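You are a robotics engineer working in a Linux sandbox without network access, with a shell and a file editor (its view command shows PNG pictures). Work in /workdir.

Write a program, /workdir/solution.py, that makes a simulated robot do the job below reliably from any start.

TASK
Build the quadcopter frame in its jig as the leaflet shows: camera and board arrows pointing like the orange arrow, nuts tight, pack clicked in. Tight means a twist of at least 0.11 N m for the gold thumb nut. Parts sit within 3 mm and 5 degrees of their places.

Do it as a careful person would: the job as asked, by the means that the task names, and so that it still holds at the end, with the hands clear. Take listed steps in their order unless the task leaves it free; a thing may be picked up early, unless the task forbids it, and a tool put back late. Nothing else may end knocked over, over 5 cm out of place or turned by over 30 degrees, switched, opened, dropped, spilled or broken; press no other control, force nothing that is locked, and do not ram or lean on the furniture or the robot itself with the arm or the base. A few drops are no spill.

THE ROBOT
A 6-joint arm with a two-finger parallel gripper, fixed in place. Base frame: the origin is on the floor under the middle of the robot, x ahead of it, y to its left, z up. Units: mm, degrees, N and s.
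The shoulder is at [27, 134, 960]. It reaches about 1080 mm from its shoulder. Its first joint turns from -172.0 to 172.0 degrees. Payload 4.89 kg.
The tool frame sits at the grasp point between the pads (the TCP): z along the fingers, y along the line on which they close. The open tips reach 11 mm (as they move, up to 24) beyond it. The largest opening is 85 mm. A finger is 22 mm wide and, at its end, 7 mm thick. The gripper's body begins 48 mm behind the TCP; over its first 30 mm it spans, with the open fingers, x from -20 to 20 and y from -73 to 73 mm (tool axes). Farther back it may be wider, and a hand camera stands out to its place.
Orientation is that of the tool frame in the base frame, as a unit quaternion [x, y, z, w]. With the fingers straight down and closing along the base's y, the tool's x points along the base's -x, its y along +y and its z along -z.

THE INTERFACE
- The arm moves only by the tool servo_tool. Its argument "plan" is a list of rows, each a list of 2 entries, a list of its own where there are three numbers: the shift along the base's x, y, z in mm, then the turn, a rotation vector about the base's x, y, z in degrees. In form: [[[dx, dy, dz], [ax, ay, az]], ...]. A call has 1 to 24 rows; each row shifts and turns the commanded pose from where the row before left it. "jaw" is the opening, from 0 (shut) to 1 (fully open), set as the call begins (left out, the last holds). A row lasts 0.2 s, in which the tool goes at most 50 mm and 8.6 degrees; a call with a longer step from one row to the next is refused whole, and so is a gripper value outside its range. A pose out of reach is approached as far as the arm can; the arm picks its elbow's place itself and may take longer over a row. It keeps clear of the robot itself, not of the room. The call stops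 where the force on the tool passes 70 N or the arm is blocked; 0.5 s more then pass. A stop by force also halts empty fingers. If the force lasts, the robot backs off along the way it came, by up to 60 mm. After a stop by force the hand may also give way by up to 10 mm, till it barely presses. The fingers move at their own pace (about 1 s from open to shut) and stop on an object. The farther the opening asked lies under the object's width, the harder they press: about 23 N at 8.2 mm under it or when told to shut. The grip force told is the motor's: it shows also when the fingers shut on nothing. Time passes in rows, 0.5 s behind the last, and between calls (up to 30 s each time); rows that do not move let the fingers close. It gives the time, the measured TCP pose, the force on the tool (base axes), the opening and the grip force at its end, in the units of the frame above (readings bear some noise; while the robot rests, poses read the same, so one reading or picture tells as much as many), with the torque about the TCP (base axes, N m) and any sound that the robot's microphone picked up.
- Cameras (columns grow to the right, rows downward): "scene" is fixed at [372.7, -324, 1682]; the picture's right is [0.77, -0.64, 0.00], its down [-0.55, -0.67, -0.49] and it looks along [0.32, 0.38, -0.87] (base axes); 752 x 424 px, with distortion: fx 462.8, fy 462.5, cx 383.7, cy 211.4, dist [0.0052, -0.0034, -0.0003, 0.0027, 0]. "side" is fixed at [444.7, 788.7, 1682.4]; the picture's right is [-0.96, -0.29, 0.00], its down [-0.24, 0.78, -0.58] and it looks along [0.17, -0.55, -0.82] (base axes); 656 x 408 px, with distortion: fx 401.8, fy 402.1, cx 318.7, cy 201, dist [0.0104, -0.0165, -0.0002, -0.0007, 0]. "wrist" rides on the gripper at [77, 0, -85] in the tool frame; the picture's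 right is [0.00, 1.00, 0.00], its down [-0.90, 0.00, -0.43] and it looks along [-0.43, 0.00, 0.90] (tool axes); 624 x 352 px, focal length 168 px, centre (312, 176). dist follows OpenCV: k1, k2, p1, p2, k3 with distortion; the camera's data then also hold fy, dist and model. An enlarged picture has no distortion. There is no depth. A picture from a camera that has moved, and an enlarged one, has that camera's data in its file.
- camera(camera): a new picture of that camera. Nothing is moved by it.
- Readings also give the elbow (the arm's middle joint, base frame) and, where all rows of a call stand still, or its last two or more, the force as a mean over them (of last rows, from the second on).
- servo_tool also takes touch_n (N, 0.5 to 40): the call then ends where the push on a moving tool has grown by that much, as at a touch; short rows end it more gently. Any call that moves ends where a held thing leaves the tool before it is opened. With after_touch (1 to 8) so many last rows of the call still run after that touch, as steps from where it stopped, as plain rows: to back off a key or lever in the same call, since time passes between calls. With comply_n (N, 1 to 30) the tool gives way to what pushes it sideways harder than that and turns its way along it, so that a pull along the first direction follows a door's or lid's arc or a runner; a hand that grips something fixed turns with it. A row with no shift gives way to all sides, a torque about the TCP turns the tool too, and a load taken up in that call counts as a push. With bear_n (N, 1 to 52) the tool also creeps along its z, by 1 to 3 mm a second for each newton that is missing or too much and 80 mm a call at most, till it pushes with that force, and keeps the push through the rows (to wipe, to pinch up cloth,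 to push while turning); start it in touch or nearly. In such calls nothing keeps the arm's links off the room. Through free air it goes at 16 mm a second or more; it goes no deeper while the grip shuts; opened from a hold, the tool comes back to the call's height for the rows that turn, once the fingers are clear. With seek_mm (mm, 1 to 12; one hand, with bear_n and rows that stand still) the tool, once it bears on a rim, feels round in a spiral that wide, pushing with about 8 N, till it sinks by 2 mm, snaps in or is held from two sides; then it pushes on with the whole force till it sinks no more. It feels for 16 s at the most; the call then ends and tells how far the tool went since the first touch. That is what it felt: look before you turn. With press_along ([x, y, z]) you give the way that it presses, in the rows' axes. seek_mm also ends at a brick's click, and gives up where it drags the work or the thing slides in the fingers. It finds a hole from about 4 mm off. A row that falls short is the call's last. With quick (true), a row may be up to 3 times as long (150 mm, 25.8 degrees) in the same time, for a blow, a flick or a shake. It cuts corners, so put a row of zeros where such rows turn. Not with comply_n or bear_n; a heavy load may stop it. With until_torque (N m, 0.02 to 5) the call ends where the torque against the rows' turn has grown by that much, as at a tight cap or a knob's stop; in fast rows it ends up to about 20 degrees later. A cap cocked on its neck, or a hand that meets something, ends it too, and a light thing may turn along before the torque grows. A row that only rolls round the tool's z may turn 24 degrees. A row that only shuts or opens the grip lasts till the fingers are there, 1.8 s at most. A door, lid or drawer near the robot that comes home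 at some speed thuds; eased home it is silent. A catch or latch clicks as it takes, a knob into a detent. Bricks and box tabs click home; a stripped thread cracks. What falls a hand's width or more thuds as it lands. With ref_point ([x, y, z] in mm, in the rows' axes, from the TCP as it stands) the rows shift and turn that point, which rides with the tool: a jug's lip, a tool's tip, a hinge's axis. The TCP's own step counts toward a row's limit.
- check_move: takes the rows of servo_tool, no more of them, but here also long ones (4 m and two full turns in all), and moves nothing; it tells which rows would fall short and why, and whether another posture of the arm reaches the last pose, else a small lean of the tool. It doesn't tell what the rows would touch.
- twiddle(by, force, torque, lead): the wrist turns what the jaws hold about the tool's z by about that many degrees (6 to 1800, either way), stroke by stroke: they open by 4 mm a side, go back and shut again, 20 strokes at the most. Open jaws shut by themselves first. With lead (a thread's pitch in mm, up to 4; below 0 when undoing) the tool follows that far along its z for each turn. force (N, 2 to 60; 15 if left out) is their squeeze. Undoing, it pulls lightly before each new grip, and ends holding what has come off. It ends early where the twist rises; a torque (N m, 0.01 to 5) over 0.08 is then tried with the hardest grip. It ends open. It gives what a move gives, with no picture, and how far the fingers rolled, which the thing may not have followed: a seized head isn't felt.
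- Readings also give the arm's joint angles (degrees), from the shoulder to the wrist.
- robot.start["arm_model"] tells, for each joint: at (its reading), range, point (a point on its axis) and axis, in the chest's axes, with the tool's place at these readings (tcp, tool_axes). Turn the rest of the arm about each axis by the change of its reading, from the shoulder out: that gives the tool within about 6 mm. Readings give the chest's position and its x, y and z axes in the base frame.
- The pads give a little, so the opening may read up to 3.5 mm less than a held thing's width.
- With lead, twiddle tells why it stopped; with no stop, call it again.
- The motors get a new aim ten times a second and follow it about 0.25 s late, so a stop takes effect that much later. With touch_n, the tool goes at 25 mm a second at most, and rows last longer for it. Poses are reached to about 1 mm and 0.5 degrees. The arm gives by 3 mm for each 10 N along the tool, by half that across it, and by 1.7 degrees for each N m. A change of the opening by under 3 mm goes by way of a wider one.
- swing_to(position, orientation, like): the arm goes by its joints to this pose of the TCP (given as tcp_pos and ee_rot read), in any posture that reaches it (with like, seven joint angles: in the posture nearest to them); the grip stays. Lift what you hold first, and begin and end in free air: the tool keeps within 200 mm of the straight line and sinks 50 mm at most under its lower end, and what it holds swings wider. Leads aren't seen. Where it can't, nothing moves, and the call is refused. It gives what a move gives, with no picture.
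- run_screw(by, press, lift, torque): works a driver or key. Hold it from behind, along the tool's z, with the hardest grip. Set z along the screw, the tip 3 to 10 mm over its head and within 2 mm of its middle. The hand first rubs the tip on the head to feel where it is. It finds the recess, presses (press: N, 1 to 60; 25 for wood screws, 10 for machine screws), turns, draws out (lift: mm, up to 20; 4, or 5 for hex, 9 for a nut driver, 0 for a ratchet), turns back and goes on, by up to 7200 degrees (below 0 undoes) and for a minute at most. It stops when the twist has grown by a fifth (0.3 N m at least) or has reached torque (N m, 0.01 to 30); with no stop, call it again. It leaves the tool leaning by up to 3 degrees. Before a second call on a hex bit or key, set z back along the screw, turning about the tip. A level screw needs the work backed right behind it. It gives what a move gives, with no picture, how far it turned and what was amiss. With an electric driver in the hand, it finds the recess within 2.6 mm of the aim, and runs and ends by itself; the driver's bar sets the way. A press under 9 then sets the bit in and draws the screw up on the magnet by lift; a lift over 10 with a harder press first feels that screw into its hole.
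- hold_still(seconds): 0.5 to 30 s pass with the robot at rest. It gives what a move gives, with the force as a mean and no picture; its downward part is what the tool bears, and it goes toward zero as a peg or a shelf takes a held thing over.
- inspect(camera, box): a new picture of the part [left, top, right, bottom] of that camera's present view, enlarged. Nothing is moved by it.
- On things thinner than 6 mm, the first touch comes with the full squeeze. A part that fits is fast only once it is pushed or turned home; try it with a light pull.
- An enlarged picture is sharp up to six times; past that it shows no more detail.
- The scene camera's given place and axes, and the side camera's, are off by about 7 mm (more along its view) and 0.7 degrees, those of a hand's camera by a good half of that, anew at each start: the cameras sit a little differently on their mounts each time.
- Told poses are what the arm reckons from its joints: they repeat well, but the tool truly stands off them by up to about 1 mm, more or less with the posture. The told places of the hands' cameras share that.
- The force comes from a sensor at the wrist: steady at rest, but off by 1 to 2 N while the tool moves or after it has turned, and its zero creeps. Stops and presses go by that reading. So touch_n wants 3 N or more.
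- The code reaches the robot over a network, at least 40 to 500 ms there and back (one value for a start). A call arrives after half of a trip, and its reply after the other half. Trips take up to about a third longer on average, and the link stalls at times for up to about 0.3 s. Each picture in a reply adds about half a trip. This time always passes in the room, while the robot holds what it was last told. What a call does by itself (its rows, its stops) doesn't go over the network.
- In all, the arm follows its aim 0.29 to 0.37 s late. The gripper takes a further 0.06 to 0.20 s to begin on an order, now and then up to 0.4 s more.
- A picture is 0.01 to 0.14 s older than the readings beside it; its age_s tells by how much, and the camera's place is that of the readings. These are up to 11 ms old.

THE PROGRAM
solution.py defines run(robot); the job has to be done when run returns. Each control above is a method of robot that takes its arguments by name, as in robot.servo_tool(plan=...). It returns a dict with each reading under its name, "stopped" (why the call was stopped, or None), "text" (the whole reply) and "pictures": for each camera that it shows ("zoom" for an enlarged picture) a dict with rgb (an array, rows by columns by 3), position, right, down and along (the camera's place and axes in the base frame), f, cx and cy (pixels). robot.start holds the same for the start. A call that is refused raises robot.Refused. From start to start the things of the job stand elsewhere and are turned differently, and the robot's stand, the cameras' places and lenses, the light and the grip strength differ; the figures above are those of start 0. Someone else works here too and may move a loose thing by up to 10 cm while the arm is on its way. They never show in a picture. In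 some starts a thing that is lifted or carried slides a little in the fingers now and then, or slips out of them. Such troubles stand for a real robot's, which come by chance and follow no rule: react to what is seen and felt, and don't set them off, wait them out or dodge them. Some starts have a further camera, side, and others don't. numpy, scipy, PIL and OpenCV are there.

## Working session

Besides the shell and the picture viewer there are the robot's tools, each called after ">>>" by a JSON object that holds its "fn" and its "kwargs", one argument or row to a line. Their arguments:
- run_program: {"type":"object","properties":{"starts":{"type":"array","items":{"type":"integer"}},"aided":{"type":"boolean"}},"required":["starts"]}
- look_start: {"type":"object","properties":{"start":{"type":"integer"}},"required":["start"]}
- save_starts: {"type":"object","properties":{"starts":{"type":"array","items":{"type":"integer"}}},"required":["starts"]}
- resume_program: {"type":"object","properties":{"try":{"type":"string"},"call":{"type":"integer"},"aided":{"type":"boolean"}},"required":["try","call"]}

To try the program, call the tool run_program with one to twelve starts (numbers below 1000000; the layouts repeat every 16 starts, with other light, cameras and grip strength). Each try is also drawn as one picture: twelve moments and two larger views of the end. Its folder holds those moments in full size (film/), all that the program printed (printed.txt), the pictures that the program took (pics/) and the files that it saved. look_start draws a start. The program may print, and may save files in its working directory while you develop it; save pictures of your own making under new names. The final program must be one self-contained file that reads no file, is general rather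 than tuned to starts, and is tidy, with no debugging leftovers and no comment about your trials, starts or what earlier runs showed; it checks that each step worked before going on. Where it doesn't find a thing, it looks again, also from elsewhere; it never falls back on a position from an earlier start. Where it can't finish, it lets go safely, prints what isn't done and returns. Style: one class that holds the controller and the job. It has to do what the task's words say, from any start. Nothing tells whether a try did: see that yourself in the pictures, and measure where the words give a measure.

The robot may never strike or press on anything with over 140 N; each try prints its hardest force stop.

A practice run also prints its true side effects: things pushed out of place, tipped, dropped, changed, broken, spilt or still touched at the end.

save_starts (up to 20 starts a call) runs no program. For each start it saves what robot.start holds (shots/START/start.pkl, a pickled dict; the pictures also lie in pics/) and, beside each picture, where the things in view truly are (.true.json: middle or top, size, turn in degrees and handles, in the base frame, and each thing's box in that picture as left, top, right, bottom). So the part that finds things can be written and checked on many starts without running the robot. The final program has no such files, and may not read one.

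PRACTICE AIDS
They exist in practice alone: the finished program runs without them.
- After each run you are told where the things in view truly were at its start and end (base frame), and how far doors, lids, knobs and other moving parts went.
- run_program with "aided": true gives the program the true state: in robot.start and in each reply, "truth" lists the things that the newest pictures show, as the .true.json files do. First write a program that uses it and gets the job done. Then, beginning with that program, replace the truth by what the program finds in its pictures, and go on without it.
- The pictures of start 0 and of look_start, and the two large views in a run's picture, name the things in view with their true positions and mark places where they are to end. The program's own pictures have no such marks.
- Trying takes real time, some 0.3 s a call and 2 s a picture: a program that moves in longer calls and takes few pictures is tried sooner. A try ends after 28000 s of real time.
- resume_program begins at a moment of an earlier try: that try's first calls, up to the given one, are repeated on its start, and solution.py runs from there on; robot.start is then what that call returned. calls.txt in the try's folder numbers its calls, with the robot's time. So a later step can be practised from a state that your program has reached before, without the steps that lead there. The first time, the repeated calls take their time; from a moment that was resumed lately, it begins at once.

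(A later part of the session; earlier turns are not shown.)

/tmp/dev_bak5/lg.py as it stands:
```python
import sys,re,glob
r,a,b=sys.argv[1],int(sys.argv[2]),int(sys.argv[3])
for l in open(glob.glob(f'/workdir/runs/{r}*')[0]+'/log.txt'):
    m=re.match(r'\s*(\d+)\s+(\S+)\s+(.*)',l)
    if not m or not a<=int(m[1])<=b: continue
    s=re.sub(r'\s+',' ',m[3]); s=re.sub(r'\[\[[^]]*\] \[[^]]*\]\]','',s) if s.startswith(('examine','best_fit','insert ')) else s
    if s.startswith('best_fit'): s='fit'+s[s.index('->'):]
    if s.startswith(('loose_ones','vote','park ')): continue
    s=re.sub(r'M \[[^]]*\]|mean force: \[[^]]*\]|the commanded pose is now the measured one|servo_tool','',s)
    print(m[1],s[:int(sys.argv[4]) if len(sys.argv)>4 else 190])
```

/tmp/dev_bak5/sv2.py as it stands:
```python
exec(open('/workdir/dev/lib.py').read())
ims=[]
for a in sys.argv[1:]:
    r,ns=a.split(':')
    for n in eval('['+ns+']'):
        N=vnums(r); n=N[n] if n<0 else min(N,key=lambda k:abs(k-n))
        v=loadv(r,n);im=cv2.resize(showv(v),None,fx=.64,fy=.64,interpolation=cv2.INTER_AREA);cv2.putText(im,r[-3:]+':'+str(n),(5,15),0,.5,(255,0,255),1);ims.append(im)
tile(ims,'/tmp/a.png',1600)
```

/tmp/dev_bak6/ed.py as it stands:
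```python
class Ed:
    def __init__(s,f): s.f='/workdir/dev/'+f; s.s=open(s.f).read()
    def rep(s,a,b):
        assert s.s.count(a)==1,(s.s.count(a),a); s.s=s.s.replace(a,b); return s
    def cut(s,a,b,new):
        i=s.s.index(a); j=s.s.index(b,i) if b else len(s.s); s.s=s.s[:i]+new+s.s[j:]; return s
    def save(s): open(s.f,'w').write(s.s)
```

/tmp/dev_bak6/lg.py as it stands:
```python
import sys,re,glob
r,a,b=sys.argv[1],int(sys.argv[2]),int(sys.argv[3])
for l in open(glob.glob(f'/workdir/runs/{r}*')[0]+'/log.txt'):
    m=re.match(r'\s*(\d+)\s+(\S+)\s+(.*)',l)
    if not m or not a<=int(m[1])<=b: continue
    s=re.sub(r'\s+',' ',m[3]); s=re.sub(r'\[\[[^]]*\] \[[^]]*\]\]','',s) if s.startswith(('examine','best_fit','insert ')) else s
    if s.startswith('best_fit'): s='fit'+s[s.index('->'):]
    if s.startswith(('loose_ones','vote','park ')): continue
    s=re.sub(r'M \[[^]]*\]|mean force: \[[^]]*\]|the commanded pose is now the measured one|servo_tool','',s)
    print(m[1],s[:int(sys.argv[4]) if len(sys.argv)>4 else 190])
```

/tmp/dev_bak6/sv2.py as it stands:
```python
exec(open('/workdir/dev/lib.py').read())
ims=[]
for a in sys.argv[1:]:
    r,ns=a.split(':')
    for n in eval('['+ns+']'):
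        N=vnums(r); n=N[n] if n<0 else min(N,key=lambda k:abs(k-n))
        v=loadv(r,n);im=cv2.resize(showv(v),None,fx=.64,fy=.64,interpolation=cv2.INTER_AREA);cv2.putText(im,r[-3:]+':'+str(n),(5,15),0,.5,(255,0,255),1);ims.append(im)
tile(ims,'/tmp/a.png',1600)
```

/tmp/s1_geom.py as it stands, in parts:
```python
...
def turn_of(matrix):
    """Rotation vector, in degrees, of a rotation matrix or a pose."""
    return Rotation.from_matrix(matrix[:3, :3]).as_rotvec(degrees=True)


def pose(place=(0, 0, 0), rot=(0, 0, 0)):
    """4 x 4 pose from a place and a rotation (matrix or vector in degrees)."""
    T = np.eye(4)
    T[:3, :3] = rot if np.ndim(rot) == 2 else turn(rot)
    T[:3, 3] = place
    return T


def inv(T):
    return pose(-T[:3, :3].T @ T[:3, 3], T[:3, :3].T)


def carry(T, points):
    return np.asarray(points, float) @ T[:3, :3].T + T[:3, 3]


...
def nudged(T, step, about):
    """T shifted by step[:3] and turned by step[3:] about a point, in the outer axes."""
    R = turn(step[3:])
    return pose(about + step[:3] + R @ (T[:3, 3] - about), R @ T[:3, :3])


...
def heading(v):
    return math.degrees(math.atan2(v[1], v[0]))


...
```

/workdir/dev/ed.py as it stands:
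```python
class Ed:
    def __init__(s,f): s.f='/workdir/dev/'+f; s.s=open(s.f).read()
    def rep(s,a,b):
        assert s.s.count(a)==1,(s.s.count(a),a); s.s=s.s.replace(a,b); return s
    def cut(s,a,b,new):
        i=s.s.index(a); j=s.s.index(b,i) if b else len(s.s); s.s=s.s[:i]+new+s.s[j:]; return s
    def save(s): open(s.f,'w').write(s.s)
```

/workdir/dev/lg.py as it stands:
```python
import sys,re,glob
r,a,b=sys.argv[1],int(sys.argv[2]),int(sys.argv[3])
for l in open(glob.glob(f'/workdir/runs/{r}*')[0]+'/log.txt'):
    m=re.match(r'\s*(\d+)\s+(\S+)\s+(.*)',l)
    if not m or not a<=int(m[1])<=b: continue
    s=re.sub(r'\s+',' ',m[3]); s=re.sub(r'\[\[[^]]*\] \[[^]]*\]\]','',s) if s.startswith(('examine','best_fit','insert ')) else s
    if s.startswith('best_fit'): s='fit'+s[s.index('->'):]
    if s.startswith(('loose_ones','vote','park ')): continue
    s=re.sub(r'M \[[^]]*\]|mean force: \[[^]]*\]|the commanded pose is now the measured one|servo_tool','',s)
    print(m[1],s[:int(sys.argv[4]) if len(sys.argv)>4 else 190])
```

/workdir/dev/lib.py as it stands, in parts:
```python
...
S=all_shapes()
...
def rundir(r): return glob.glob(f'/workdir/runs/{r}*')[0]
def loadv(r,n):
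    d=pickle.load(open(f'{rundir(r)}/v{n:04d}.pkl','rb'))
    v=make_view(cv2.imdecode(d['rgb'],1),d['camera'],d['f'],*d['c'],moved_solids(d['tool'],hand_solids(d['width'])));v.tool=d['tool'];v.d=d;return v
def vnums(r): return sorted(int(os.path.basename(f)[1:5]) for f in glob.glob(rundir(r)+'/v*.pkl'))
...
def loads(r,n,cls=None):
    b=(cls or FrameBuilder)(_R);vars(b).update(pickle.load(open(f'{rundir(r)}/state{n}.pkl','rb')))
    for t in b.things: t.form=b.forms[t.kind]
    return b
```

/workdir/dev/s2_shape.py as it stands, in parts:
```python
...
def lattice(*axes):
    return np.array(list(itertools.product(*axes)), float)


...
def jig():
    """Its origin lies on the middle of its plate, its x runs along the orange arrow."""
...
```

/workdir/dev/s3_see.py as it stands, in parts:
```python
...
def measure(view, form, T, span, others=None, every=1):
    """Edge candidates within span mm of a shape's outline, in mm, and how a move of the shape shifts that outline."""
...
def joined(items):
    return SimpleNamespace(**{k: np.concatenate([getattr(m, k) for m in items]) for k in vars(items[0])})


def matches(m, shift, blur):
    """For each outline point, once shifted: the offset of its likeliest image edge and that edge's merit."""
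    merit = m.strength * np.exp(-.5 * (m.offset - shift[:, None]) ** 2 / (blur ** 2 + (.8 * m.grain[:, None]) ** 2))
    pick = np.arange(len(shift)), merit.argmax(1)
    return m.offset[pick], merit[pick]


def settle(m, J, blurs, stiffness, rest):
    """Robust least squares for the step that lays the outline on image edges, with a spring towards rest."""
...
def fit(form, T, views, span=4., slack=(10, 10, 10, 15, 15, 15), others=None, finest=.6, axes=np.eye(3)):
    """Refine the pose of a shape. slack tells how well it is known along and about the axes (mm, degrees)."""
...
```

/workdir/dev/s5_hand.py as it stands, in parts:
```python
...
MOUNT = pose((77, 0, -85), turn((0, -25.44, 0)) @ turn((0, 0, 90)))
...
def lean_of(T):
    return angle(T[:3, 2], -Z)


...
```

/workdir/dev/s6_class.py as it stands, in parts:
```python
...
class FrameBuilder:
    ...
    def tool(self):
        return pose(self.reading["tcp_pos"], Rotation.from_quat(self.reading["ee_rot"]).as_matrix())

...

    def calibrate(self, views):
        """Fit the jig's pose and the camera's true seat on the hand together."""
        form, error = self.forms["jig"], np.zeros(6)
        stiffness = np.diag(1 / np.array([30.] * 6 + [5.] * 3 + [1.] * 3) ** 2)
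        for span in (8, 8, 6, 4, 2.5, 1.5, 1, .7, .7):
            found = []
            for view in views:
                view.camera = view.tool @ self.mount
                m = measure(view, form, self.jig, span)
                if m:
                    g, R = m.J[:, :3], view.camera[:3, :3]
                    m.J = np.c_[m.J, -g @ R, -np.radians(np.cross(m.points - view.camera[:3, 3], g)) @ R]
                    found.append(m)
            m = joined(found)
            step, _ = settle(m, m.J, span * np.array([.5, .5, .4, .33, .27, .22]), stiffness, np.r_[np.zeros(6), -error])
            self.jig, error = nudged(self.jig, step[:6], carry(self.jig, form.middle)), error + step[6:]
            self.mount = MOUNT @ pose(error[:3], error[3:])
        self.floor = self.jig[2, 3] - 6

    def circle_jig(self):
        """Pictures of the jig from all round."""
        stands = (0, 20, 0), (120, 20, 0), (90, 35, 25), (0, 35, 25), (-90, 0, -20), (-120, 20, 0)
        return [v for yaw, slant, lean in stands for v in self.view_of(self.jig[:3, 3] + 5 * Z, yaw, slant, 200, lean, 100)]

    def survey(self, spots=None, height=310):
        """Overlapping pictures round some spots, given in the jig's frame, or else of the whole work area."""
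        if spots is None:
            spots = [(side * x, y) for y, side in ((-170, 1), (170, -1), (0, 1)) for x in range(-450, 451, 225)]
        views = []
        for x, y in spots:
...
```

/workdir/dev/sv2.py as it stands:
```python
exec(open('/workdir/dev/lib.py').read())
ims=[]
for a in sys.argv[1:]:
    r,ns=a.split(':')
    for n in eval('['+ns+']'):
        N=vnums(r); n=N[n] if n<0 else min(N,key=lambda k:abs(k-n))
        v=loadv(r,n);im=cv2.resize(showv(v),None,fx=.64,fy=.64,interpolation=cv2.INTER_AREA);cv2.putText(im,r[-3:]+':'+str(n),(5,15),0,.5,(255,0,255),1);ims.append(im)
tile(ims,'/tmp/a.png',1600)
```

```bash
cd /workdir/dev; python sv2.py 029_start293:418,422,428,430,432,448,454,456; python lg.py 029_start293 200 396 170 | grep -E "frame|in place|inserted|sought|FORCED|pick|set_down|fit_part"
```

```text
204 pick <bottom [793.6 150.2 778.6] yaw 90 tilt 2> <plan w56 at[ 0. 0. 21.] pitch0 d5.0 gap7 c0.6> -> True
209 inserted 4.72
212 inserted 4.67
213 sought -0.34
228 frame <fit 0.41 m0.00 seen5063 [[795.72 151.78 755.92] [ 0. -0.1 90.1]]> [[ 0.4 0.03 -0.47] [-0. -0.1 0.2]]
228 fit_part bottom [[0. 0. 0.] [0. 0. 0.]] 5.50 -> None
239 pick <arm [694.7 567.3 765.5] yaw 40 tilt 0> <plan w15.6 at[37. 0. 27.] pitch0 d2.2 gap7 c0.6> -> True
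242 FORCED arm 2 17 [-334. -69. 88.]
265 pick <arm [645.4 452.1 762.4] yaw 35 tilt 3> <plan w15.6 at[37. 0. 27.] pitch0 d2.2 gap7 c0.6> -> True
289 pick <arm [646.2 453.8 762.5] yaw 35 tilt 3> <plan w15.6 at[37. 0. 27.] pitch0 d2.2 gap7 c0.6> -> True
296 inserted 0.31
300 in place <fit 0.61 m0.00 seen472 [[796.17 151.72 759.55] [ 0.1 0.1 -44.9]]> [[0.35 0.28 0.63] [-0. 0.1 -0. ]]
300 fit_part arm [[0. 0. 3.] [ 0. 0. 45.]] 33 -> None
310 pick <arm [868.9 597.5 766.4] yaw 155 tilt 11> <plan w28.6 at[107. 11. 36.] pitch30.0 d5.5 gap7 c2.2> -> True
315 set_down [[602.15 523.41 740.68] [ 0. -0.1 -90.1]] -> None
325 pick <arm [603.2 453.5 759.5] yaw -88 tilt 0> <plan w15.6 at[37. 0. 27.] pitch0 d2.1 gap7 c0.8> -> True
328 FORCED arm 18 24 [-48. 48. 88.]
351 pick <arm [773.1 283.9 748.1] yaw -13 tilt 113> <plan w5 at[ 55. -24. 2.] pitch90 d3.0 gap7 c5.0> -> True
356 set_down [[600.36 523.41 751.91] [-35.2 35.1 -85. ]] -> None
367 pick <arm [865. 430.7 775.6] yaw 174 tilt 0> <plan w28.6 at[110. 0. 39.] pitch0.0 d6.0 gap7 c1.0> -> True
371 set_down [[590.16 531.72 740.78] [-0.1 -0. 89.9]] -> None
381 pick <arm [588.8 597.9 760. ] yaw 90 tilt 0> <plan w15.6 at[37. 0. 27.] pitch0 d2.2 gap7 c0.6> -> True
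386 inserted 0.99
390 in place <fit 0.58 m0.00 seen480 [[795.14 151.69 759.71] [ 0.2 0. 45.3]]> [[-0.47 0.35 0.8 ] [0.2 0. 0.2]]
390 fit_part arm [[0. 0. 3.] [ 0. 0. 135.]] 33 -> None
```

View /tmp/a.png

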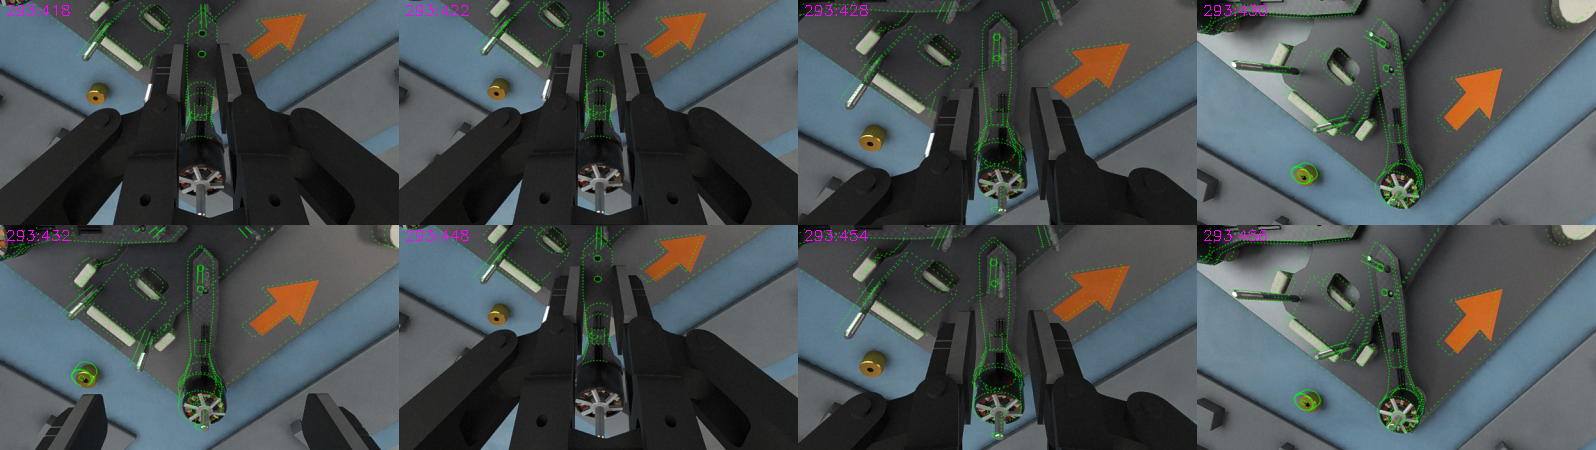

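```bash
cd /workdir/dev; python lg.py 029_start293 0 70 220 | grep -v -E "^[0-9]+ fit->" | head -30; cat lib.py; cat tail_dev.py | head -120
```

```text
47 recognised <leaflet [1029. 106.6 870.8] yaw -88 tilt 0> <board tray [ 798.1 -138.6 753.7] yaw -90 tilt 0>
47 recognised <arm tray [795.4 464. 748.7] yaw -84 tilt 0> <plate tray [610.8 153. 749.7] yaw -90 tilt 0>
47 recognised <clamp [865.7 -50.5 760.3] yaw 90 tilt 1> <purple [ 785.9 -226.4 759.2] yaw -90 tilt 0> <aerial [ 601.2 -160.7 748.2] yaw 44 tilt 33> <green [ 865.6 -226.4 759.6] yaw 90 tilt 0> <blue [ 865.8 -143.5 759.6] yaw
47 recognised <nut [761.8 -50.5 751.8] yaw 180 tilt 1> <nut [ 721.8 -235.5 751.6] yaw 101 tilt 0> <nut [707.8 13.2 745.6] yaw 77 tilt 2> <arm [869.5 600.5 766.9] yaw 155 tilt 11> <arm [696.6 567. 765.6] yaw 41 tilt 1>? <arm
51 examine <arm [646.5 450.8 762.9] yaw 35 tilt 3>  -> True <arm [645.9 448.5 762.7] yaw 35 tilt 3>
55 examine <arm [866.9 433.7 776.7] yaw 174 tilt 1>  -> True <arm [867. 430.6 775.8] yaw 174 tilt 0>
59 examine <arm [696.6 567. 765.6] yaw 41 tilt 1>  -> True <arm [696. 564.2 765.7] yaw 40 tilt 0>
63 examine <clip [688.2 108.1 762.5] yaw 9 tilt 11>  -> True <clip [687.5 108.5 762.3] yaw 9 tilt 11>
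63 plan_parking <clip [687.5 108.5 762.3] yaw 9 tilt 11> -> <plan w78.8 at[ 0. 0. 24.] pitch0 d6.0 gap7 c1.1>
69 see_held -> <..> [[-2.62 1.66 17.83] [-127. -127.5 0.1]]
69 pick <clip [687.5 108.5 762.3] yaw 9 tilt 11> <plan w78.8 at[ 0. 0. 24.] pitch0 d6.0 gap7 c1.1> -> True
import sys,os,json,glob,time,pickle
sys.path.insert(0,'/workdir/dev')
import u as U
PAR=json.load(open('/workdir/dev/par.json')) if os.path.exists('/workdir/dev/par.json') else {}
USED={}
def P(name,default):
    USED[name]=PAR.get(name,default); return USED[name]
for _f in sorted(glob.glob('/workdir/dev/s[0-5]_*.py')): exec(compile(open(_f).read(),_f,'exec'))
exec(compile(open('/workdir/dev/s6_class.py').read()+open('/workdir/dev/s7_job.py').read(),'/workdir/dev/s6_class.py','exec'))
def told(p):
    C=np.array([p['right'],p['down'],p['along']]).T; u_,_,vt=np.linalg.svd(C); return pose(p['position'],u_@vt)
def vw(p,x=np.zeros(6)):
    v=make_view(p['rgb'],told(p)@pose(x[:3],x[3:]),p['f'],p['cx'],p['cy']); v.told=told(p); return v
def draw(view,items,scale=1,others=None):
    im=cv2.resize(view.rgb,None,fx=scale,fy=scale,interpolation=cv2.INTER_CUBIC)
    for form,T in items:
        r,pts,px,n,w=outline_in(view,form,T,others)
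        for p,nn in zip(px*scale-.5,n):
            t=np.array([nn[1],-nn[0]])*.8
            cv2.line(im,tuple(((p-t)*16).astype(int)),tuple(((p+t)*16).astype(int)),(0,255,0),1,cv2.LINE_AA,4)
    return im
def crop(view,form,T,scale=2,pad=8):
    im=draw(view,[(form,T)],scale); px=project(view,carry(T,form.skin))*scale
    lo=np.maximum(px.min(0)-pad*scale,0).astype(int);hi=(px.max(0)+pad*scale).astype(int)
    return im[lo[1]:hi[1],lo[0]:hi[0]]
def tile(ims,path,W=1500):
    rows=[];cur=[];w=0
    for i in ims:
        if i.size==0: continue
        if cur and w+i.shape[1]>W: rows.append(cur);cur=[];w=0
        cur.append(i);w+=i.shape[1]
    rows.append(cur);W=max(sum(i.shape[1] for i in r) for r in rows)
    g=np.zeros((sum(max(i.shape[0] for i in r) for r in rows),W,3),np.uint8);y=0
    for r in rows:
        x=0
        for i in r: g[y:y+i.shape[0],x:x+i.shape[1]]=i;x+=i.shape[1]
        y+=max(i.shape[0] for i in r)
    cv2.imwrite(path,g[:,:,::-1])
np.set_printoptions(suppress=True,linewidth=200,precision=2)
S=all_shapes()
def run_of(L): return f'012_start{16+L}' if L<4 else f'013_start{L}'
def loadL(L):
    run='/workdir/runs/'+run_of(L);G=json.load(open(run+'/log.json')); out=[]
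    for e,f in zip(G,sorted(glob.glob(run+'/pics/*zoom.png'))):
        p=U.load(f); p.update(e); out.append(p)
    return out
NAMES={'studded':'bottom','motor':'arm','red':'clamp','blue s':'blue','green':'green','purple':'purple','orange':'camera','blue a':'aerial','clip':'clip','gold':'nut','yellow':'pack'}
def kind_of(n): return [v for k,v in NAMES.items() if n.startswith(k)][0]
def truthL(L):
    out={}
    for s in (L,L+16):
      for f in glob.glob(f'/workdir/shots/{s}/pics/*.true.json'):
        for t in json.load(open(f))['things']: out[t['name'],tuple(t['centre'])]=dict(t,kind=kind_of(t['name']))
    return list(out.values())
def jig0(L):
    th=[t for t in truthL(L) if t['kind']=='clamp'][0];R=turn((0,0,th['yaw']+90));J=np.array(th['centre'])-R@[70,-202,0];J[2]=746
    return pose(J,(0,0,th['yaw']))
def calib(V,T,form,x=np.zeros(6)):
    x=x.copy()
    for span in (8,6,4,2.5,1.5,1,.7,.7):
        ms=[]
        for v in V:
            v.camera=v.told@pose(x[:3],x[3:]); m=measure(v,form,T,span)
            if m is None: continue
            g=m.J[:,:3];R=v.camera[:3,:3]
            m.J=np.c_[m.J,-g@R,-np.radians(np.cross(m.points-v.camera[:3,3],g))@R]; ms.append(m)
        m=joined(ms);K=np.diag(1/np.r_[[30.]*6,[5.]*3,[1.]*3]**2)
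        st,H=settle(m,m.J,span*np.array([.5,.5,.4,.33,.27,.22]),K,np.r_[np.zeros(6),-x])
        T=nudged(T,st[:6],carry(T,form.middle));x=x+st[6:]
    return x,T,np.sqrt(np.diag(np.linalg.inv(H)))
def mosaic(V,T,Sc=1.25,z=0,box=(-600,600,-320,340),grid=True):
  xs,ys=np.meshgrid(np.arange(box[0],box[1],1/Sc),np.arange(box[3],box[2],-1/Sc))
  W=carry(T,np.stack([xs,ys,0*xs+z],-1));out=np.zeros(xs.shape+(3,),np.uint8);best=np.full(xs.shape,1e9)
  for v in V:
    q=project(v,W);r=cv2.remap(v.rgb,(q-.5).astype(np.float32),None,cv2.INTER_CUBIC)
    d=np.linalg.norm(W-v.camera[:3,3],axis=-1);d[(q<1).any(-1)|(q>v.size-1).any(-1)]=2e9
    m=d<best;out[m]=r[m];best[m]=d[m]
  if grid:
    for a in range(-600,600,grid*50):
        c=int((a-box[0])*Sc)
        if 0<=c<out.shape[1]: out[::5,c]=(255,255,0);cv2.putText(out,str(a),(c+1,10),0,.35,(255,0,255),1)
    for a in range(-300,440,grid*50):
        c=int((box[3]-a)*Sc)
        if 0<=c<out.shape[0]: out[c,::5]=(255,255,0);cv2.putText(out,str(a),(1,c-1),0,.35,(255,0,255),1)
  return out
def rundir(r): return glob.glob(f'/workdir/runs/{r}*')[0]
def loadv(r,n):
    d=pickle.load(open(f'{rundir(r)}/v{n:04d}.pkl','rb'))
    v=make_view(cv2.imdecode(d['rgb'],1),d['camera'],d['f'],*d['c'],moved_solids(d['tool'],hand_solids(d['width'])));v.tool=d['tool'];v.d=d;return v
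def vnums(r): return sorted(int(os.path.basename(f)[1:5]) for f in glob.glob(rundir(r)+'/v*.pkl'))
def showv(v,scale=1,only=None):
    items=[(S[k],T) for k,T in v.d['things'] if (k in PARTS or k=='jig') and (only is None or k in only)]
    if v.d['held']: items.append((S[v.d['held'][0]],v.tool@v.d['held'][1]))
    return draw(v,items,scale)
class _R: start=dict(tcp_pos=[444,232,1001],ee_rot=[0,1,0,0],gripper_width=85)
def loads(r,n,cls=None):
    b=(cls or FrameBuilder)(_R);vars(b).update(pickle.load(open(f'{rundir(r)}/state{n}.pkl','rb')))
    for t in b.things: t.form=b.forms[t.kind]
    return b


# ======== development harness (not part of the final file)
import os, pickle, time, json, traceback, functools
np.set_printoptions(suppress=True, linewidth=200, precision=2)
STATE = ("aim", "mount", "things", "jig", "frame", "held", "floor", "done")
CFG = __CFG__


def fmt(a):
    if isinstance(a, np.ndarray) and a.shape == (4, 4):
        return f"[{a[:3, 3].round(2)} {turn_of(a).round(1)}]"
    if isinstance(a, SimpleNamespace):
        if hasattr(a, "kind"):
            return f"<{a.kind} {carry(a.T, a.form.middle).round(1)} yaw {heading(a.T[:3, 0]):.0f} tilt {angle(a.T[:3, 2], Z):.0f}>"
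        if hasattr(a, "grip"):
            return f"<plan w{a.grip.width} at{a.grip.T[:3, 3].round(0)} pitch{a.grip.pitch} d{a.depth:.1f} gap{a.gap} c{a.cost:.1f}>"
        if hasattr(a, "score"):
            return f"<fit {a.score:.2f} m{getattr(a, 'merit', 0):.2f} seen{a.seen:.0f} {fmt(a.T)}>"
        return "<..>"
    if isinstance(a, float):
        return f"{a:.2f}"
    if isinstance(a, (list, tuple)):
        return "(" + ",".join(fmt(x) for x in a[:5]) + ")"
    return str(a)


class Dev(FrameBuilder):
    n = 0
    level = 0
    pics = 0

    def note(self, *a):
        open("log.txt", "a").write(f"{self.n:4d} {self.reading['time_s']:6.1f} " + "  " * self.level + " ".join(fmt(x) for x in a) + "\n")

    def call(self, name, **k):
        r = super().call(name, **k)
        self.n += 1
        if name != "inspect":
            extra = {a: b for a, b in k.items() if a not in ("plan", "jaw")}
            lines = [l for l in r["text"].split("\n") if not l.startswith(("time_s", "tcp_pos", "ee_rot", "contact_force", "wrist_torque", "gripper_", "joint", "elbow", "chest"))]
            if r.get("stopped") or extra.keys() - {"touch_n"} or np.linalg.norm(r["contact_force"]) > 12 or "sound" in r["text"] or "heard" in r["text"]:
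                self.note("*", name, extra, "z%.2f" % r["tcp_pos"][2], "F", np.array(r["contact_force"]), "M", np.array(r["wrist_torque"]), "w", r["gripper_width"], "|", " / ".join(lines).replace("the force on the tool changed by as much as was asked; the commanded pose now lies on the row's line, as far along as the tool got", "TOUCH")[:400])
        return r

    def picture(self, *a, **k):
        v = super().picture(*a, **k)
        v.n = self.n
        pickle.dump(dict(rgb=cv2.imencode(".png", v.rgb)[1], tool=v.tool, camera=v.camera, f=v.f, c=v.c, width=self.reading["gripper_width"],
                         held=self.held and (self.held.kind, self.held.in_hand), things=[(t.kind, t.T) for t in self.things if t is not self.held]),
                    open(f"v{self.n:04d}.pkl", "wb"))
        return v

    def recognise(self, views, kinds, toppled):
        n = len(self.things)
        super().recognise(views, kinds, toppled)
        self.note("recognised", *[fmt(t) + "?" * (not t.sure) for t in self.things[n:]])

    nuts = 0
    rng = None
    tested = -1

    def insert(self, goal, entry):
        if self.rng is None:
            self.rng = np.random.default_rng(int(self.robot.start["pictures"]["scene"]["rgb"].sum()))
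        if CFG.get("drops") and self.tested < self.done:
            self.tested = self.done
            if self.rng.random() < float(CFG["drops"]):
                path = self.route(shifted(goal, (entry + 2.5) * Z) @ inv(self.held.in_hand))
                k = int(self.rng.integers(2, max(3, len(path) - 4)))
                self.follow(path[:k], rest=0)
                self.follow(path[k:k + 3], min(OPEN, self.held.grip.width + 14), rest=0)
                self.set_jaws(0)
                self.note("FORCED", self.held.kind, k, len(path), carry(inv(self.jig) @ self.aim @ self.held.in_hand, self.held.form.middle).round())
                return False
        return super().insert(goal, entry)

    def tighten(self):
        self.nuts += 1
        special = CFG.get("torques") and self.nuts == 1
        if self.nuts <= int(CFG.get("tight", 9)) or special:
            self.skipped = False
            if special:
                for _ in range(5):
                    if "rose to" in self.call("twiddle", by=1800, force=15, torque=.11, lead=.7)["text"]: break
                for tq in (.11, .14, .18, .22, .27, .33, .4):
                    self.call("twiddle", by=150, force=15, torque=tq, lead=.7)
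                self.let_go()
                return True
            return super().tighten()
        self.let_go()
        self.skipped = True
        return True

    def in_place(self, thing, goal):
        if thing.kind == "nut" and getattr(self, "skipped", False):
            r = super().in_place(thing, shifted(goal, 3 * Z))
            return r
        return super().in_place(thing, goal)

    def checkpoint(self):
        state = {k: v for k, v in vars(self).items() if k not in ("robot", "forms", "grips", "reading")}
        forms = [t.form for t in self.things]
        for t in self.things:
            t.form = None
        pickle.dump(state, open(f"state{self.n}.pkl", "wb"))
        for t, f in zip(self.things, forms):
            t.form = f
        self.note("CHECKPOINT", self.n, "done", self.done, "cpu %.0f" % time.process_time())
        if self.done >= CFG.get("stop", 99):
            raise RuntimeError("dev stop")


def traced(name):
    f = getattr(Dev, name)

    @functools.wraps(f)
    def g(self, *a, **k):
        before = [fmt(x) for x in a]
        self.level += 1
```

```bash
cd /workdir/dev; cat > /tmp/t15.py <<'EOF'
exec(open('/workdir/dev/lib.py').read())
r=sys.argv[1]
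st=sorted(int(re[5:-4]) for re in os.listdir(rundir(r)) if re.startswith('state'))
b=loads(r,st[0])
E=inv(MOUNT)@b.mount
print('mount err',E[:3,3],turn_of(E),'jig',b.jig[:3,3],turn_of(b.jig))
N=vnums(r)
print(N[:40])
for n in [k for k in N if k<=47]+[int(a) for a in sys.argv[2:]]:
    v=loadv(r,n); v.camera=v.tool@b.mount
    f=fit(S['jig'],b.jig,[v],5,(20,20,20,.3,.3,6))
    d=inv(b.jig)@f.T
    if f.seen>200: print(n,'tool',v.tool[:3,3].round(),'yaw %.0f lean %.0f'%(heading(-v.tool[:3,0]),lean_of(v.tool)),'score %.2f seen %.0f'%(f.score,f.seen),(f.T[:3,3]-b.jig[:3,3]).round(2),turn_of(d).round(2))
EOF
python /tmp/t15.py 029_start293 216 218 220 222 224 226 228 300 390 418 422 428 430 432 434 436
```

```text
mount err [-1.   -1.84  3.95] [ 1.08 -0.64  0.32] jig [795.76 151.38 746.68] [  0.01  -0.07 -90.06]
[3, 5, 7, 9, 11, 13, 15, 17, 19, 21, 23, 25, 27, 29, 31, 33, 35, 37, 39, 41, 43, 45, 47, 49, 51, 53, 55, 57, 59, 61, 63, 69, 76, 78, 84, 90, 92, 99, 104, 106]
3 tool [ 596.  250. 1128.] yaw -0 lean 15 score 0.65 seen 1462 [ 0.86 -0.28 -0.32] [ 0.16 -0.01  0.01]
5 tool [ 596. -100. 1128.] yaw -0 lean 15 score 0.71 seen 1080 [ 0.32 -0.34  1.  ] [ 0.02  0.   -0.01]
9 tool [708. 382. 983.] yaw 0 lean 0 score 0.72 seen 400 [-0.37 -0.04  0.36] [ 0.    0.01 -0.07]
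11 tool [710. 157. 982.] yaw 1 lean 0 score 0.68 seen 649 [ 0.   -0.06 -0.18] [-0.03  0.01 -0.01]
13 tool [712. -68. 982.] yaw 0 lean 0 score 0.69 seen 403 [-0.03 -0.62  0.95] [-0.   -0.01  0.02]
21 tool [ 868.  159. 1022.] yaw 0 lean 24 score 0.87 seen 441 [ 0.1   0.23 -0.33] [ 0.   -0.   -0.02]
29 tool [837. 384. 983.] yaw 1 lean 0 score 0.82 seen 660 [ 0.11  0.31 -0.07] [-0.01 -0.03  0.02]
31 tool [839. 158. 983.] yaw 0 lean 0 score 0.78 seen 1541 [ 0.    0.1  -0.04] [-0.08 -0.01  0.02]
33 tool [842. -67. 982.] yaw 0 lean 0 score 0.77 seen 660 [ 0.49 -0.03 -0.11] [ 0.06  0.05 -0.04]
37 tool [806. 158. 878.] yaw 0 lean 0 score 0.73 seen 1166 [-0.03 -0.    0.07] [-0.07 -0.    0.  ]
39 tool [800. 161. 878.] yaw 120 lean 0 score 0.72 seen 1287 [-3.01 -1.32  0.34] [-0.03  0.2  -0.01]
41 tool [803. 124. 919.] yaw 90 lean 25 score 0.74 seen 1091 [-2.72 -0.6   0.43] [ 0.02  0.17 -0.05]
43 tool [769. 156. 918.] yaw 0 lean 25 score 0.74 seen 1067 [-0.07 -0.06  0.18] [ 0.1   0.01 -0.03]
45 tool [802. 114. 856.] yaw -90 lean 20 score 0.72 seen 1162 [ 0.3  -2.6  -0.49] [-0.16 -0.02  0.04]
47 tool [800. 154. 877.] yaw -120 lean 0 score 0.73 seen 1262 [-0.25 -3.04 -0.  ] [-0.06 -0.03  0.02]Traceback (most recent call last):
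  File "/tmp/t15.py", line 10, in <module>
    v=loadv(r,n); v.camera=v.tool@b.mount
  File "<string>", line 88, in loadv
FileNotFoundError: [Errno 2] No such file or directory: '/workdir/runs/029_start293/v0216.pkl'
```

```bash
cd /workdir/dev; python - <<'EOF'
from ed import Ed
e=Ed('s6_class.py')
a=open('s6_class.py').read()
i=a.index('    def calibrate(self, views):'); j=a.index('    def circle_jig(self):')
new='''    def calibrate(self, views):
        """Fit the jig's pose and the camera's true seat on the hand together, from where each view by itself shows the jig."""
        form, error = self.forms["jig"], np.zeros(6)
        stiffness = np.diag(1 / np.array([30.] * 6 + [5.] * 3 + [1.] * 3) ** 2)
        for alone, span in ((True, 1), (True, 1), (True, 1), (False, 2), (False, 1), (False, .7), (False, .7)):
            found, centre = [], carry(self.jig, form.middle)
            for view in views:
                view.camera = view.tool @ self.mount
                T = self.jig
                if alone:
                    starts = [self.jig @ pose(shift) for shift in lattice((-4, 4), (-4, 4), (0,))] + [self.jig]
                    T = max((fit(form, start, [view], 8, (20, 20, 20, 2, 2, 6), None, 1) for start in starts), key=lambda f: f.score).T
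                m = measure(view, form, T, span)
                if m:
                    if alone:
                        offset, merit = matches(m, 0 * m.weight, .3)
                        offset += m.J @ np.r_[carry(T, form.middle) - centre, turn_of(T @ inv(self.jig))]
                        m.offset, m.strength = offset[:, None], merit[:, None]
                    g, R = m.J[:, :3], view.camera[:3, :3]
                    m.J = np.c_[m.J, -g @ R, -np.radians(np.cross(m.points - view.camera[:3, 3], g)) @ R]
                    found.append(m)
            m = joined(found)
            blurs = (8, 4, 2, 1, .5) if alone else span * np.array([.5, .5, .4, .33, .27, .22])
            step, _ = settle(m, m.J, blurs, stiffness, np.r_[np.zeros(6), -error])
            self.jig, error = nudged(self.jig, step[:6], centre), error + step[6:]
            self.mount = MOUNT @ pose(error[:3], error[3:])
        self.floor = self.jig[2, 3] - 6

'''
open('s6_class.py','w').write(a[:i]+new+a[j:])
EOF
cat > /tmp/t16.py <<'EOF'
exec(open('/workdir/dev/lib.py').read())
from multiprocessing import Pool
def one(d):
    r=os.path.basename(d)
    st=sorted(int(x[5:-4]) for x in os.listdir(d) if x.startswith('state'))
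    if not st: return r+' nostate'
    try: b=loads(r,st[0])
    except Exception as e: return r+' '+repr(e)
    N=vnums(r); V=[loadv(r,n) for n in N[:32]]
    k=[i for i,v in enumerate(V) if v.d['things']]
    k=k[0] if k else len(V)
    close=V[k-6:k]; views=[V[k-9]]+close
    def resid():
        out=[]
        for v in close:
            v.camera=v.tool@b.mount
            f=fit(S['jig'],b.jig,[v],5,(20,20,20,.3,.3,6)); out.append(np.linalg.norm((f.T[:3,3]-b.jig[:3,3])[:2]))
        return max(out)
    old=resid(); m0=b.mount; j0=b.jig
    b.mount=MOUNT
    for v in V: v.camera=v.tool@MOUNT
    b.jig=fit(S['jig'],b.jig,V[:2],8,S['jig'].slack,None,1.5).T
    d0=b.jig[:3,3]-j0[:3,3]
    t=time.process_time(); b.calibrate(views); t=time.process_time()-t
    E=inv(MOUNT)@b.mount; D=inv(m0)@b.mount
    return f'{r} k{k} start off {d0.round(1)} old {old:.2f} new {resid():.2f} err {E[:3,3].round(1)} {turn_of(E).round(2)} dmount {np.linalg.norm(D[:3,3]):.2f} jigz {b.jig[2,3]:.2f} t{t:.1f}'
with Pool(3) as p:
    for s in p.imap(one,sorted(sum([glob.glob(f'/workdir/runs/{a}*') for a in sys.argv[1:]],[]))): print(s,flush=True)
EOF
nproc; OMP_NUM_THREADS=1 OPENBLAS_NUM_THREADS=1 timeout 550 python /tmp/t16.py 021 022 025 026 028 029 | cut -c1-170
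```

```text
2
021_start14 k23 start off [-0.1 -2.9 -0.4] old 0.27 new 0.27 err [1.3 0.3 0.4] [0.09 0.02 0.49] dmount 0.00 jigz 745.92 t1.5
021_start211 k23 start off [ 1.7 -3.2  5. ] old 0.33 new 0.33 err [ 2.2 -3.3  3.2] [ 0.18 -0.13  0.49] dmount 0.00 jigz 746.03 t1.6
021_start212 k23 start off [-4.9 -3.6  0.2] old 0.23 new 0.23 err [0.8 4.2 3.8] [-0.01  0.19  0.43] dmount 0.00 jigz 746.18 t1.5
021_start214 k23 start off [ 7.4 -1.1 -5.2] old 0.16 new 0.16 err [ 0.4  3.  -7. ] [0.58 0.01 0.23] dmount 0.00 jigz 746.23 t1.4
021_start215 k23 start off [ 5.4 -0.3 -7.1] old 0.21 new 0.21 err [ 1.5 -3.4 -9.8] [-0.48 -0.11 -0.16] dmount 0.00 jigz 746.36 t1.4
021_start217 k23 start off [ 2.6 -4.1 -8.3] old 0.23 new 0.23 err [ 0.9  1.2 -7.3] [-0.41  0.2   0.62] dmount 0.00 jigz 746.52 t1.4
021_start219 k23 start off [ 1.7 -0.5  0.8] old 0.19 new 0.19 err [ 2.1  0.9 -0.6] [ 0.27 -0.22  0.32] dmount 0.01 jigz 746.01 t1.4
021_start223 k23 start off [-1.5 -2.3 -1.6] old 0.25 new 0.25 err [-0.9 -1.7  0.1] [-0.44  0.33 -0.14] dmount 0.00 jigz 746.60 t1.5
022_start209 k23 start off [-3.7  1.7 -2.9] old 0.17 new 0.17 err [-1.6 -1.1 -0.7] [-0.59  0.06 -0.13] dmount 0.00 jigz 746.93 t1.5
022_start210 k23 start off [-4.4  1.8  4. ] old 0.14 new 0.14 err [-2.9  0.1  5.3] [-0.09  0.08  0.01] dmount 0.00 jigz 746.24 t1.5
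022_start216 k23 start off [ 1.3 -0.6 -0.5] old 0.16 new 0.16 err [ 0.5  1.5 -0.7] [ 0.3   0.05 -0.04] dmount 0.00 jigz 746.20 t1.5
022_start218 k23 start off [-5.1 -1.2 10.6] old 0.19 new 0.19 err [-0.2 -2.8 11.3] [-0.01  0.13  0.1 ] dmount 0.00 jigz 746.49 t1.5
022_start221 k23 start off [-6.8 -3.3  2.5] old 0.24 new 0.24 err [0.5 3.5 5.1] [-0.08  0.23  0.21] dmount 0.00 jigz 746.15 t1.5
022_start227 k23 start off [-1.5 -2.6 -1.1] old 0.17 new 0.17 err [2.6 1.3 0.1] [-0.14  0.09 -0.08] dmount 0.00 jigz 746.17 t1.5
022_start235 k23 start off [1.1 2.4 5.2] old 0.29 new 0.29 err [-0.1 -4.5  3.8] [-0.01 -0.2  -0.15] dmount 0.00 jigz 746.11 t1.5
022_start239 k23 start off [ 0.6  0.7 -2.1] old 0.17 new 0.17 err [-0.  -2.5  4. ] [ 0.73 -0.14 -0.21] dmount 0.00 jigz 746.01 t1.5
025_start229 k23 start off [ 0.1 -0.2 -2.2] old 0.23 new 0.23 err [-2.4  0.1 -0.7] [-0.15  0.15  0.27] dmount 0.00 jigz 746.76 t1.5
025_start231 k23 start off [-2.9 -1.6  1.9] old 0.23 new 0.23 err [5.1 1.1 3.6] [-0.07  0.23  0.16] dmount 0.00 jigz 746.69 t1.5
025_start239 k23 start off [ 5.3  1.3 -2.8] old 0.34 new 0.34 err [-0.7 -2.8  4.1] [ 0.68  0.02 -0.22] dmount 0.00 jigz 745.84 t1.6
025_start243 k23 start off [ 8.7 -5.8  1.3] old 0.27 new 0.27 err [ 1.  -4.4 -4.1] [0.38 0.43 0.41] dmount 0.00 jigz 746.13 t1.6
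025_start251 k23 start off [ 0.7 -0.8  1.3] old 0.21 new 0.21 err [0.1 0.8 0.9] [ 0.27  0.06 -0.1 ] dmount 0.00 jigz 747.13 t1.5
025_start255 k23 start off [-6.   4.1  5.3] old 0.22 new 0.22 err [-3.4  2.   8.3] [ 0.04 -0.11  0.17] dmount 0.00 jigz 746.33 t1.5
026_start256 k23 start off [ 0.1  1.  -4.6] old 0.20 new 0.20 err [-0.7  2.9 -4.5] [-0.01  0.06 -0.11] dmount 0.00 jigz 746.94 t1.5
026_start257 k23 start off [ 2.8  0.7 -7.9] old 0.21 new 0.21 err [ 1.1  1.1 -8.1] [-0.22 -0.27  0.27] dmount 0.00 jigz 746.31 t1.6
026_start258 k23 start off [ 1.5 -1.4  4.9] old 0.15 new 0.15 err [ 1.7 -3.   4. ] [ 0.08  0.02 -0.1 ] dmount 0.01 jigz 746.79 t1.6
026_start260 k23 start off [-2.1 -0.7  5.3] old 0.26 new 0.26 err [ 1.2 -1.3  6. ] [ 0.02  0.01 -0.04] dmount 0.00 jigz 747.09 t1.5
026_start262 k23 start off [ 3.   0.8 -1.3] old 0.14 new 0.14 err [-1.1 -1.5 -2.3] [ 0.01 -0.13  0.18] dmount 0.00 jigz 746.75 t1.5
026_start264 k23 start off [ 1.8  5.  -1.5] old 0.29 new 0.29 err [ 1.6 -1.3 -1.9] [-0.09 -0.59 -0.16] dmount 0.00 jigz 745.85 t1.5
026_start265 k23 start off [-5.3 -2.8  1.7] old 0.27 new 0.27 err [-0.4 -0.   4.6] [-0.38  0.29  0.22] dmount 0.00 jigz 746.28 t1.5
026_start266 k23 start off [-3.5 -9.3 -1.3] old 0.19 new 0.19 err [5.3 0.1 0.6] [-0.35  0.3   0.46] dmount 0.00 jigz 746.72 t1.5
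028_start272 k23 start off [7.8 2.7 4. ] old 0.12 new 0.12 err [-1.5 -4.5 -0.5] [ 0.4  -0.27  0.44] dmount 0.00 jigz 746.38 t1.4
028_start273 k23 start off [-9.4 -2.9  3. ] old 0.21 new 0.21 err [-0.1  3.2  7.8] [-0.26  0.38 -0.06] dmount 0.00 jigz 746.40 t1.5
028_start274 k23 start off [-6.7  1.1 -0.6] old 0.24 new 0.24 err [-0.4  4.3  4.2] [-0.13 -0.07 -0.04] dmount 0.00 jigz 746.13 t1.5
028_start276 k23 start off [-0.7 -7.2  4.4] old 0.34 new 0.34 err [ 4.3 -4.3  4.2] [-0.11  0.12  0.2 ] dmount 0.00 jigz 744.91 t1.5
028_start278 k23 start off [ 1.2 -2.7 -2.8] old 0.25 new 0.25 err [ 0.8 -0.9 -3. ] [-0.19  0.03  0.53] dmount 0.00 jigz 746.32 t1.4
028_start280 k23 start off [ 3.1 -2.1  6.8] old 0.20 new 0.20 err [ 0.3 -4.6  3.6] [0.22 0.07 0.19] dmount 0.00 jigz 746.37 t1.4
028_start281 k23 start off [5.3 2.6 1.5] old 0.17 new 0.17 err [ 0.6 -2.4 -3.3] [ 0.31 -0.36 -0.17] dmount 0.00 jigz 745.94 t1.5
028_start282 k23 start off [ 4.1 -2.6 -6.7] old 0.34 new 0.34 err [ 1.4 -2.1 -8.8] [-0.36  0.05  0.06] dmount 0.01 jigz 745.63 t1.5
029_start288 k23 start off [0.6 4.3 0.4] old 0.28 new 0.28 err [-1.8 -1.9 -0.7] [-0.16 -0.11 -0.71] dmount 0.00 jigz 746.57 t1.5
029_start289 k23 start off [ 0.7 -2.6 -1.4] old 0.20 new 0.21 err [ 0.1 -2.5 -2.5] [-0.31  0.23 -0.02] dmount 0.00 jigz 746.16 t1.4
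029_start291 k23 start off [-0.9  9.   0.2] old 0.20 new 0.20 err [-4.1  1.2 -0.1] [ 0.04 -0.52  0.12] dmount 0.00 jigz 745.79 t1.5
029_start292 k23 start off [-0.8  2.9 -7.1] old 0.16 new 0.16 err [-1.6  1.1 -5.4] [-0.38 -0.12  0.36] dmount 0.01 jigz 745.94 t1.5
029_start293 k23 start off [-1.4  3.   0.9] old 3.29 new 0.23 err [-2.7 -2.7  3.9] [ 1.15 -0.57  0.27] dmount 1.93 jigz 746.37 t1.5
029_start295 k23 start off [-6.8  0.3 -1.5] old 0.15 new 0.15 err [0.5 4.6 2.6] [-0.15 -0.12  0.06] dmount 0.00 jigz 746.39 t1.4
029_start299 k23 start off [4.  0.3 0.1] old 0.18 new 0.18 err [ 0.8 -3.2 -2.8] [-0.03 -0.29  0.03] dmount 0.00 jigz 746.40 t1.5
029_start301 k23 start off [ 5.3  1.7 -5.8] old 0.37 new 0.37 err [-1.8 -3.1 -8.6] [-0.27 -0.03  0.1 ] dmount 0.00 jigz 746.04 t1.5
```

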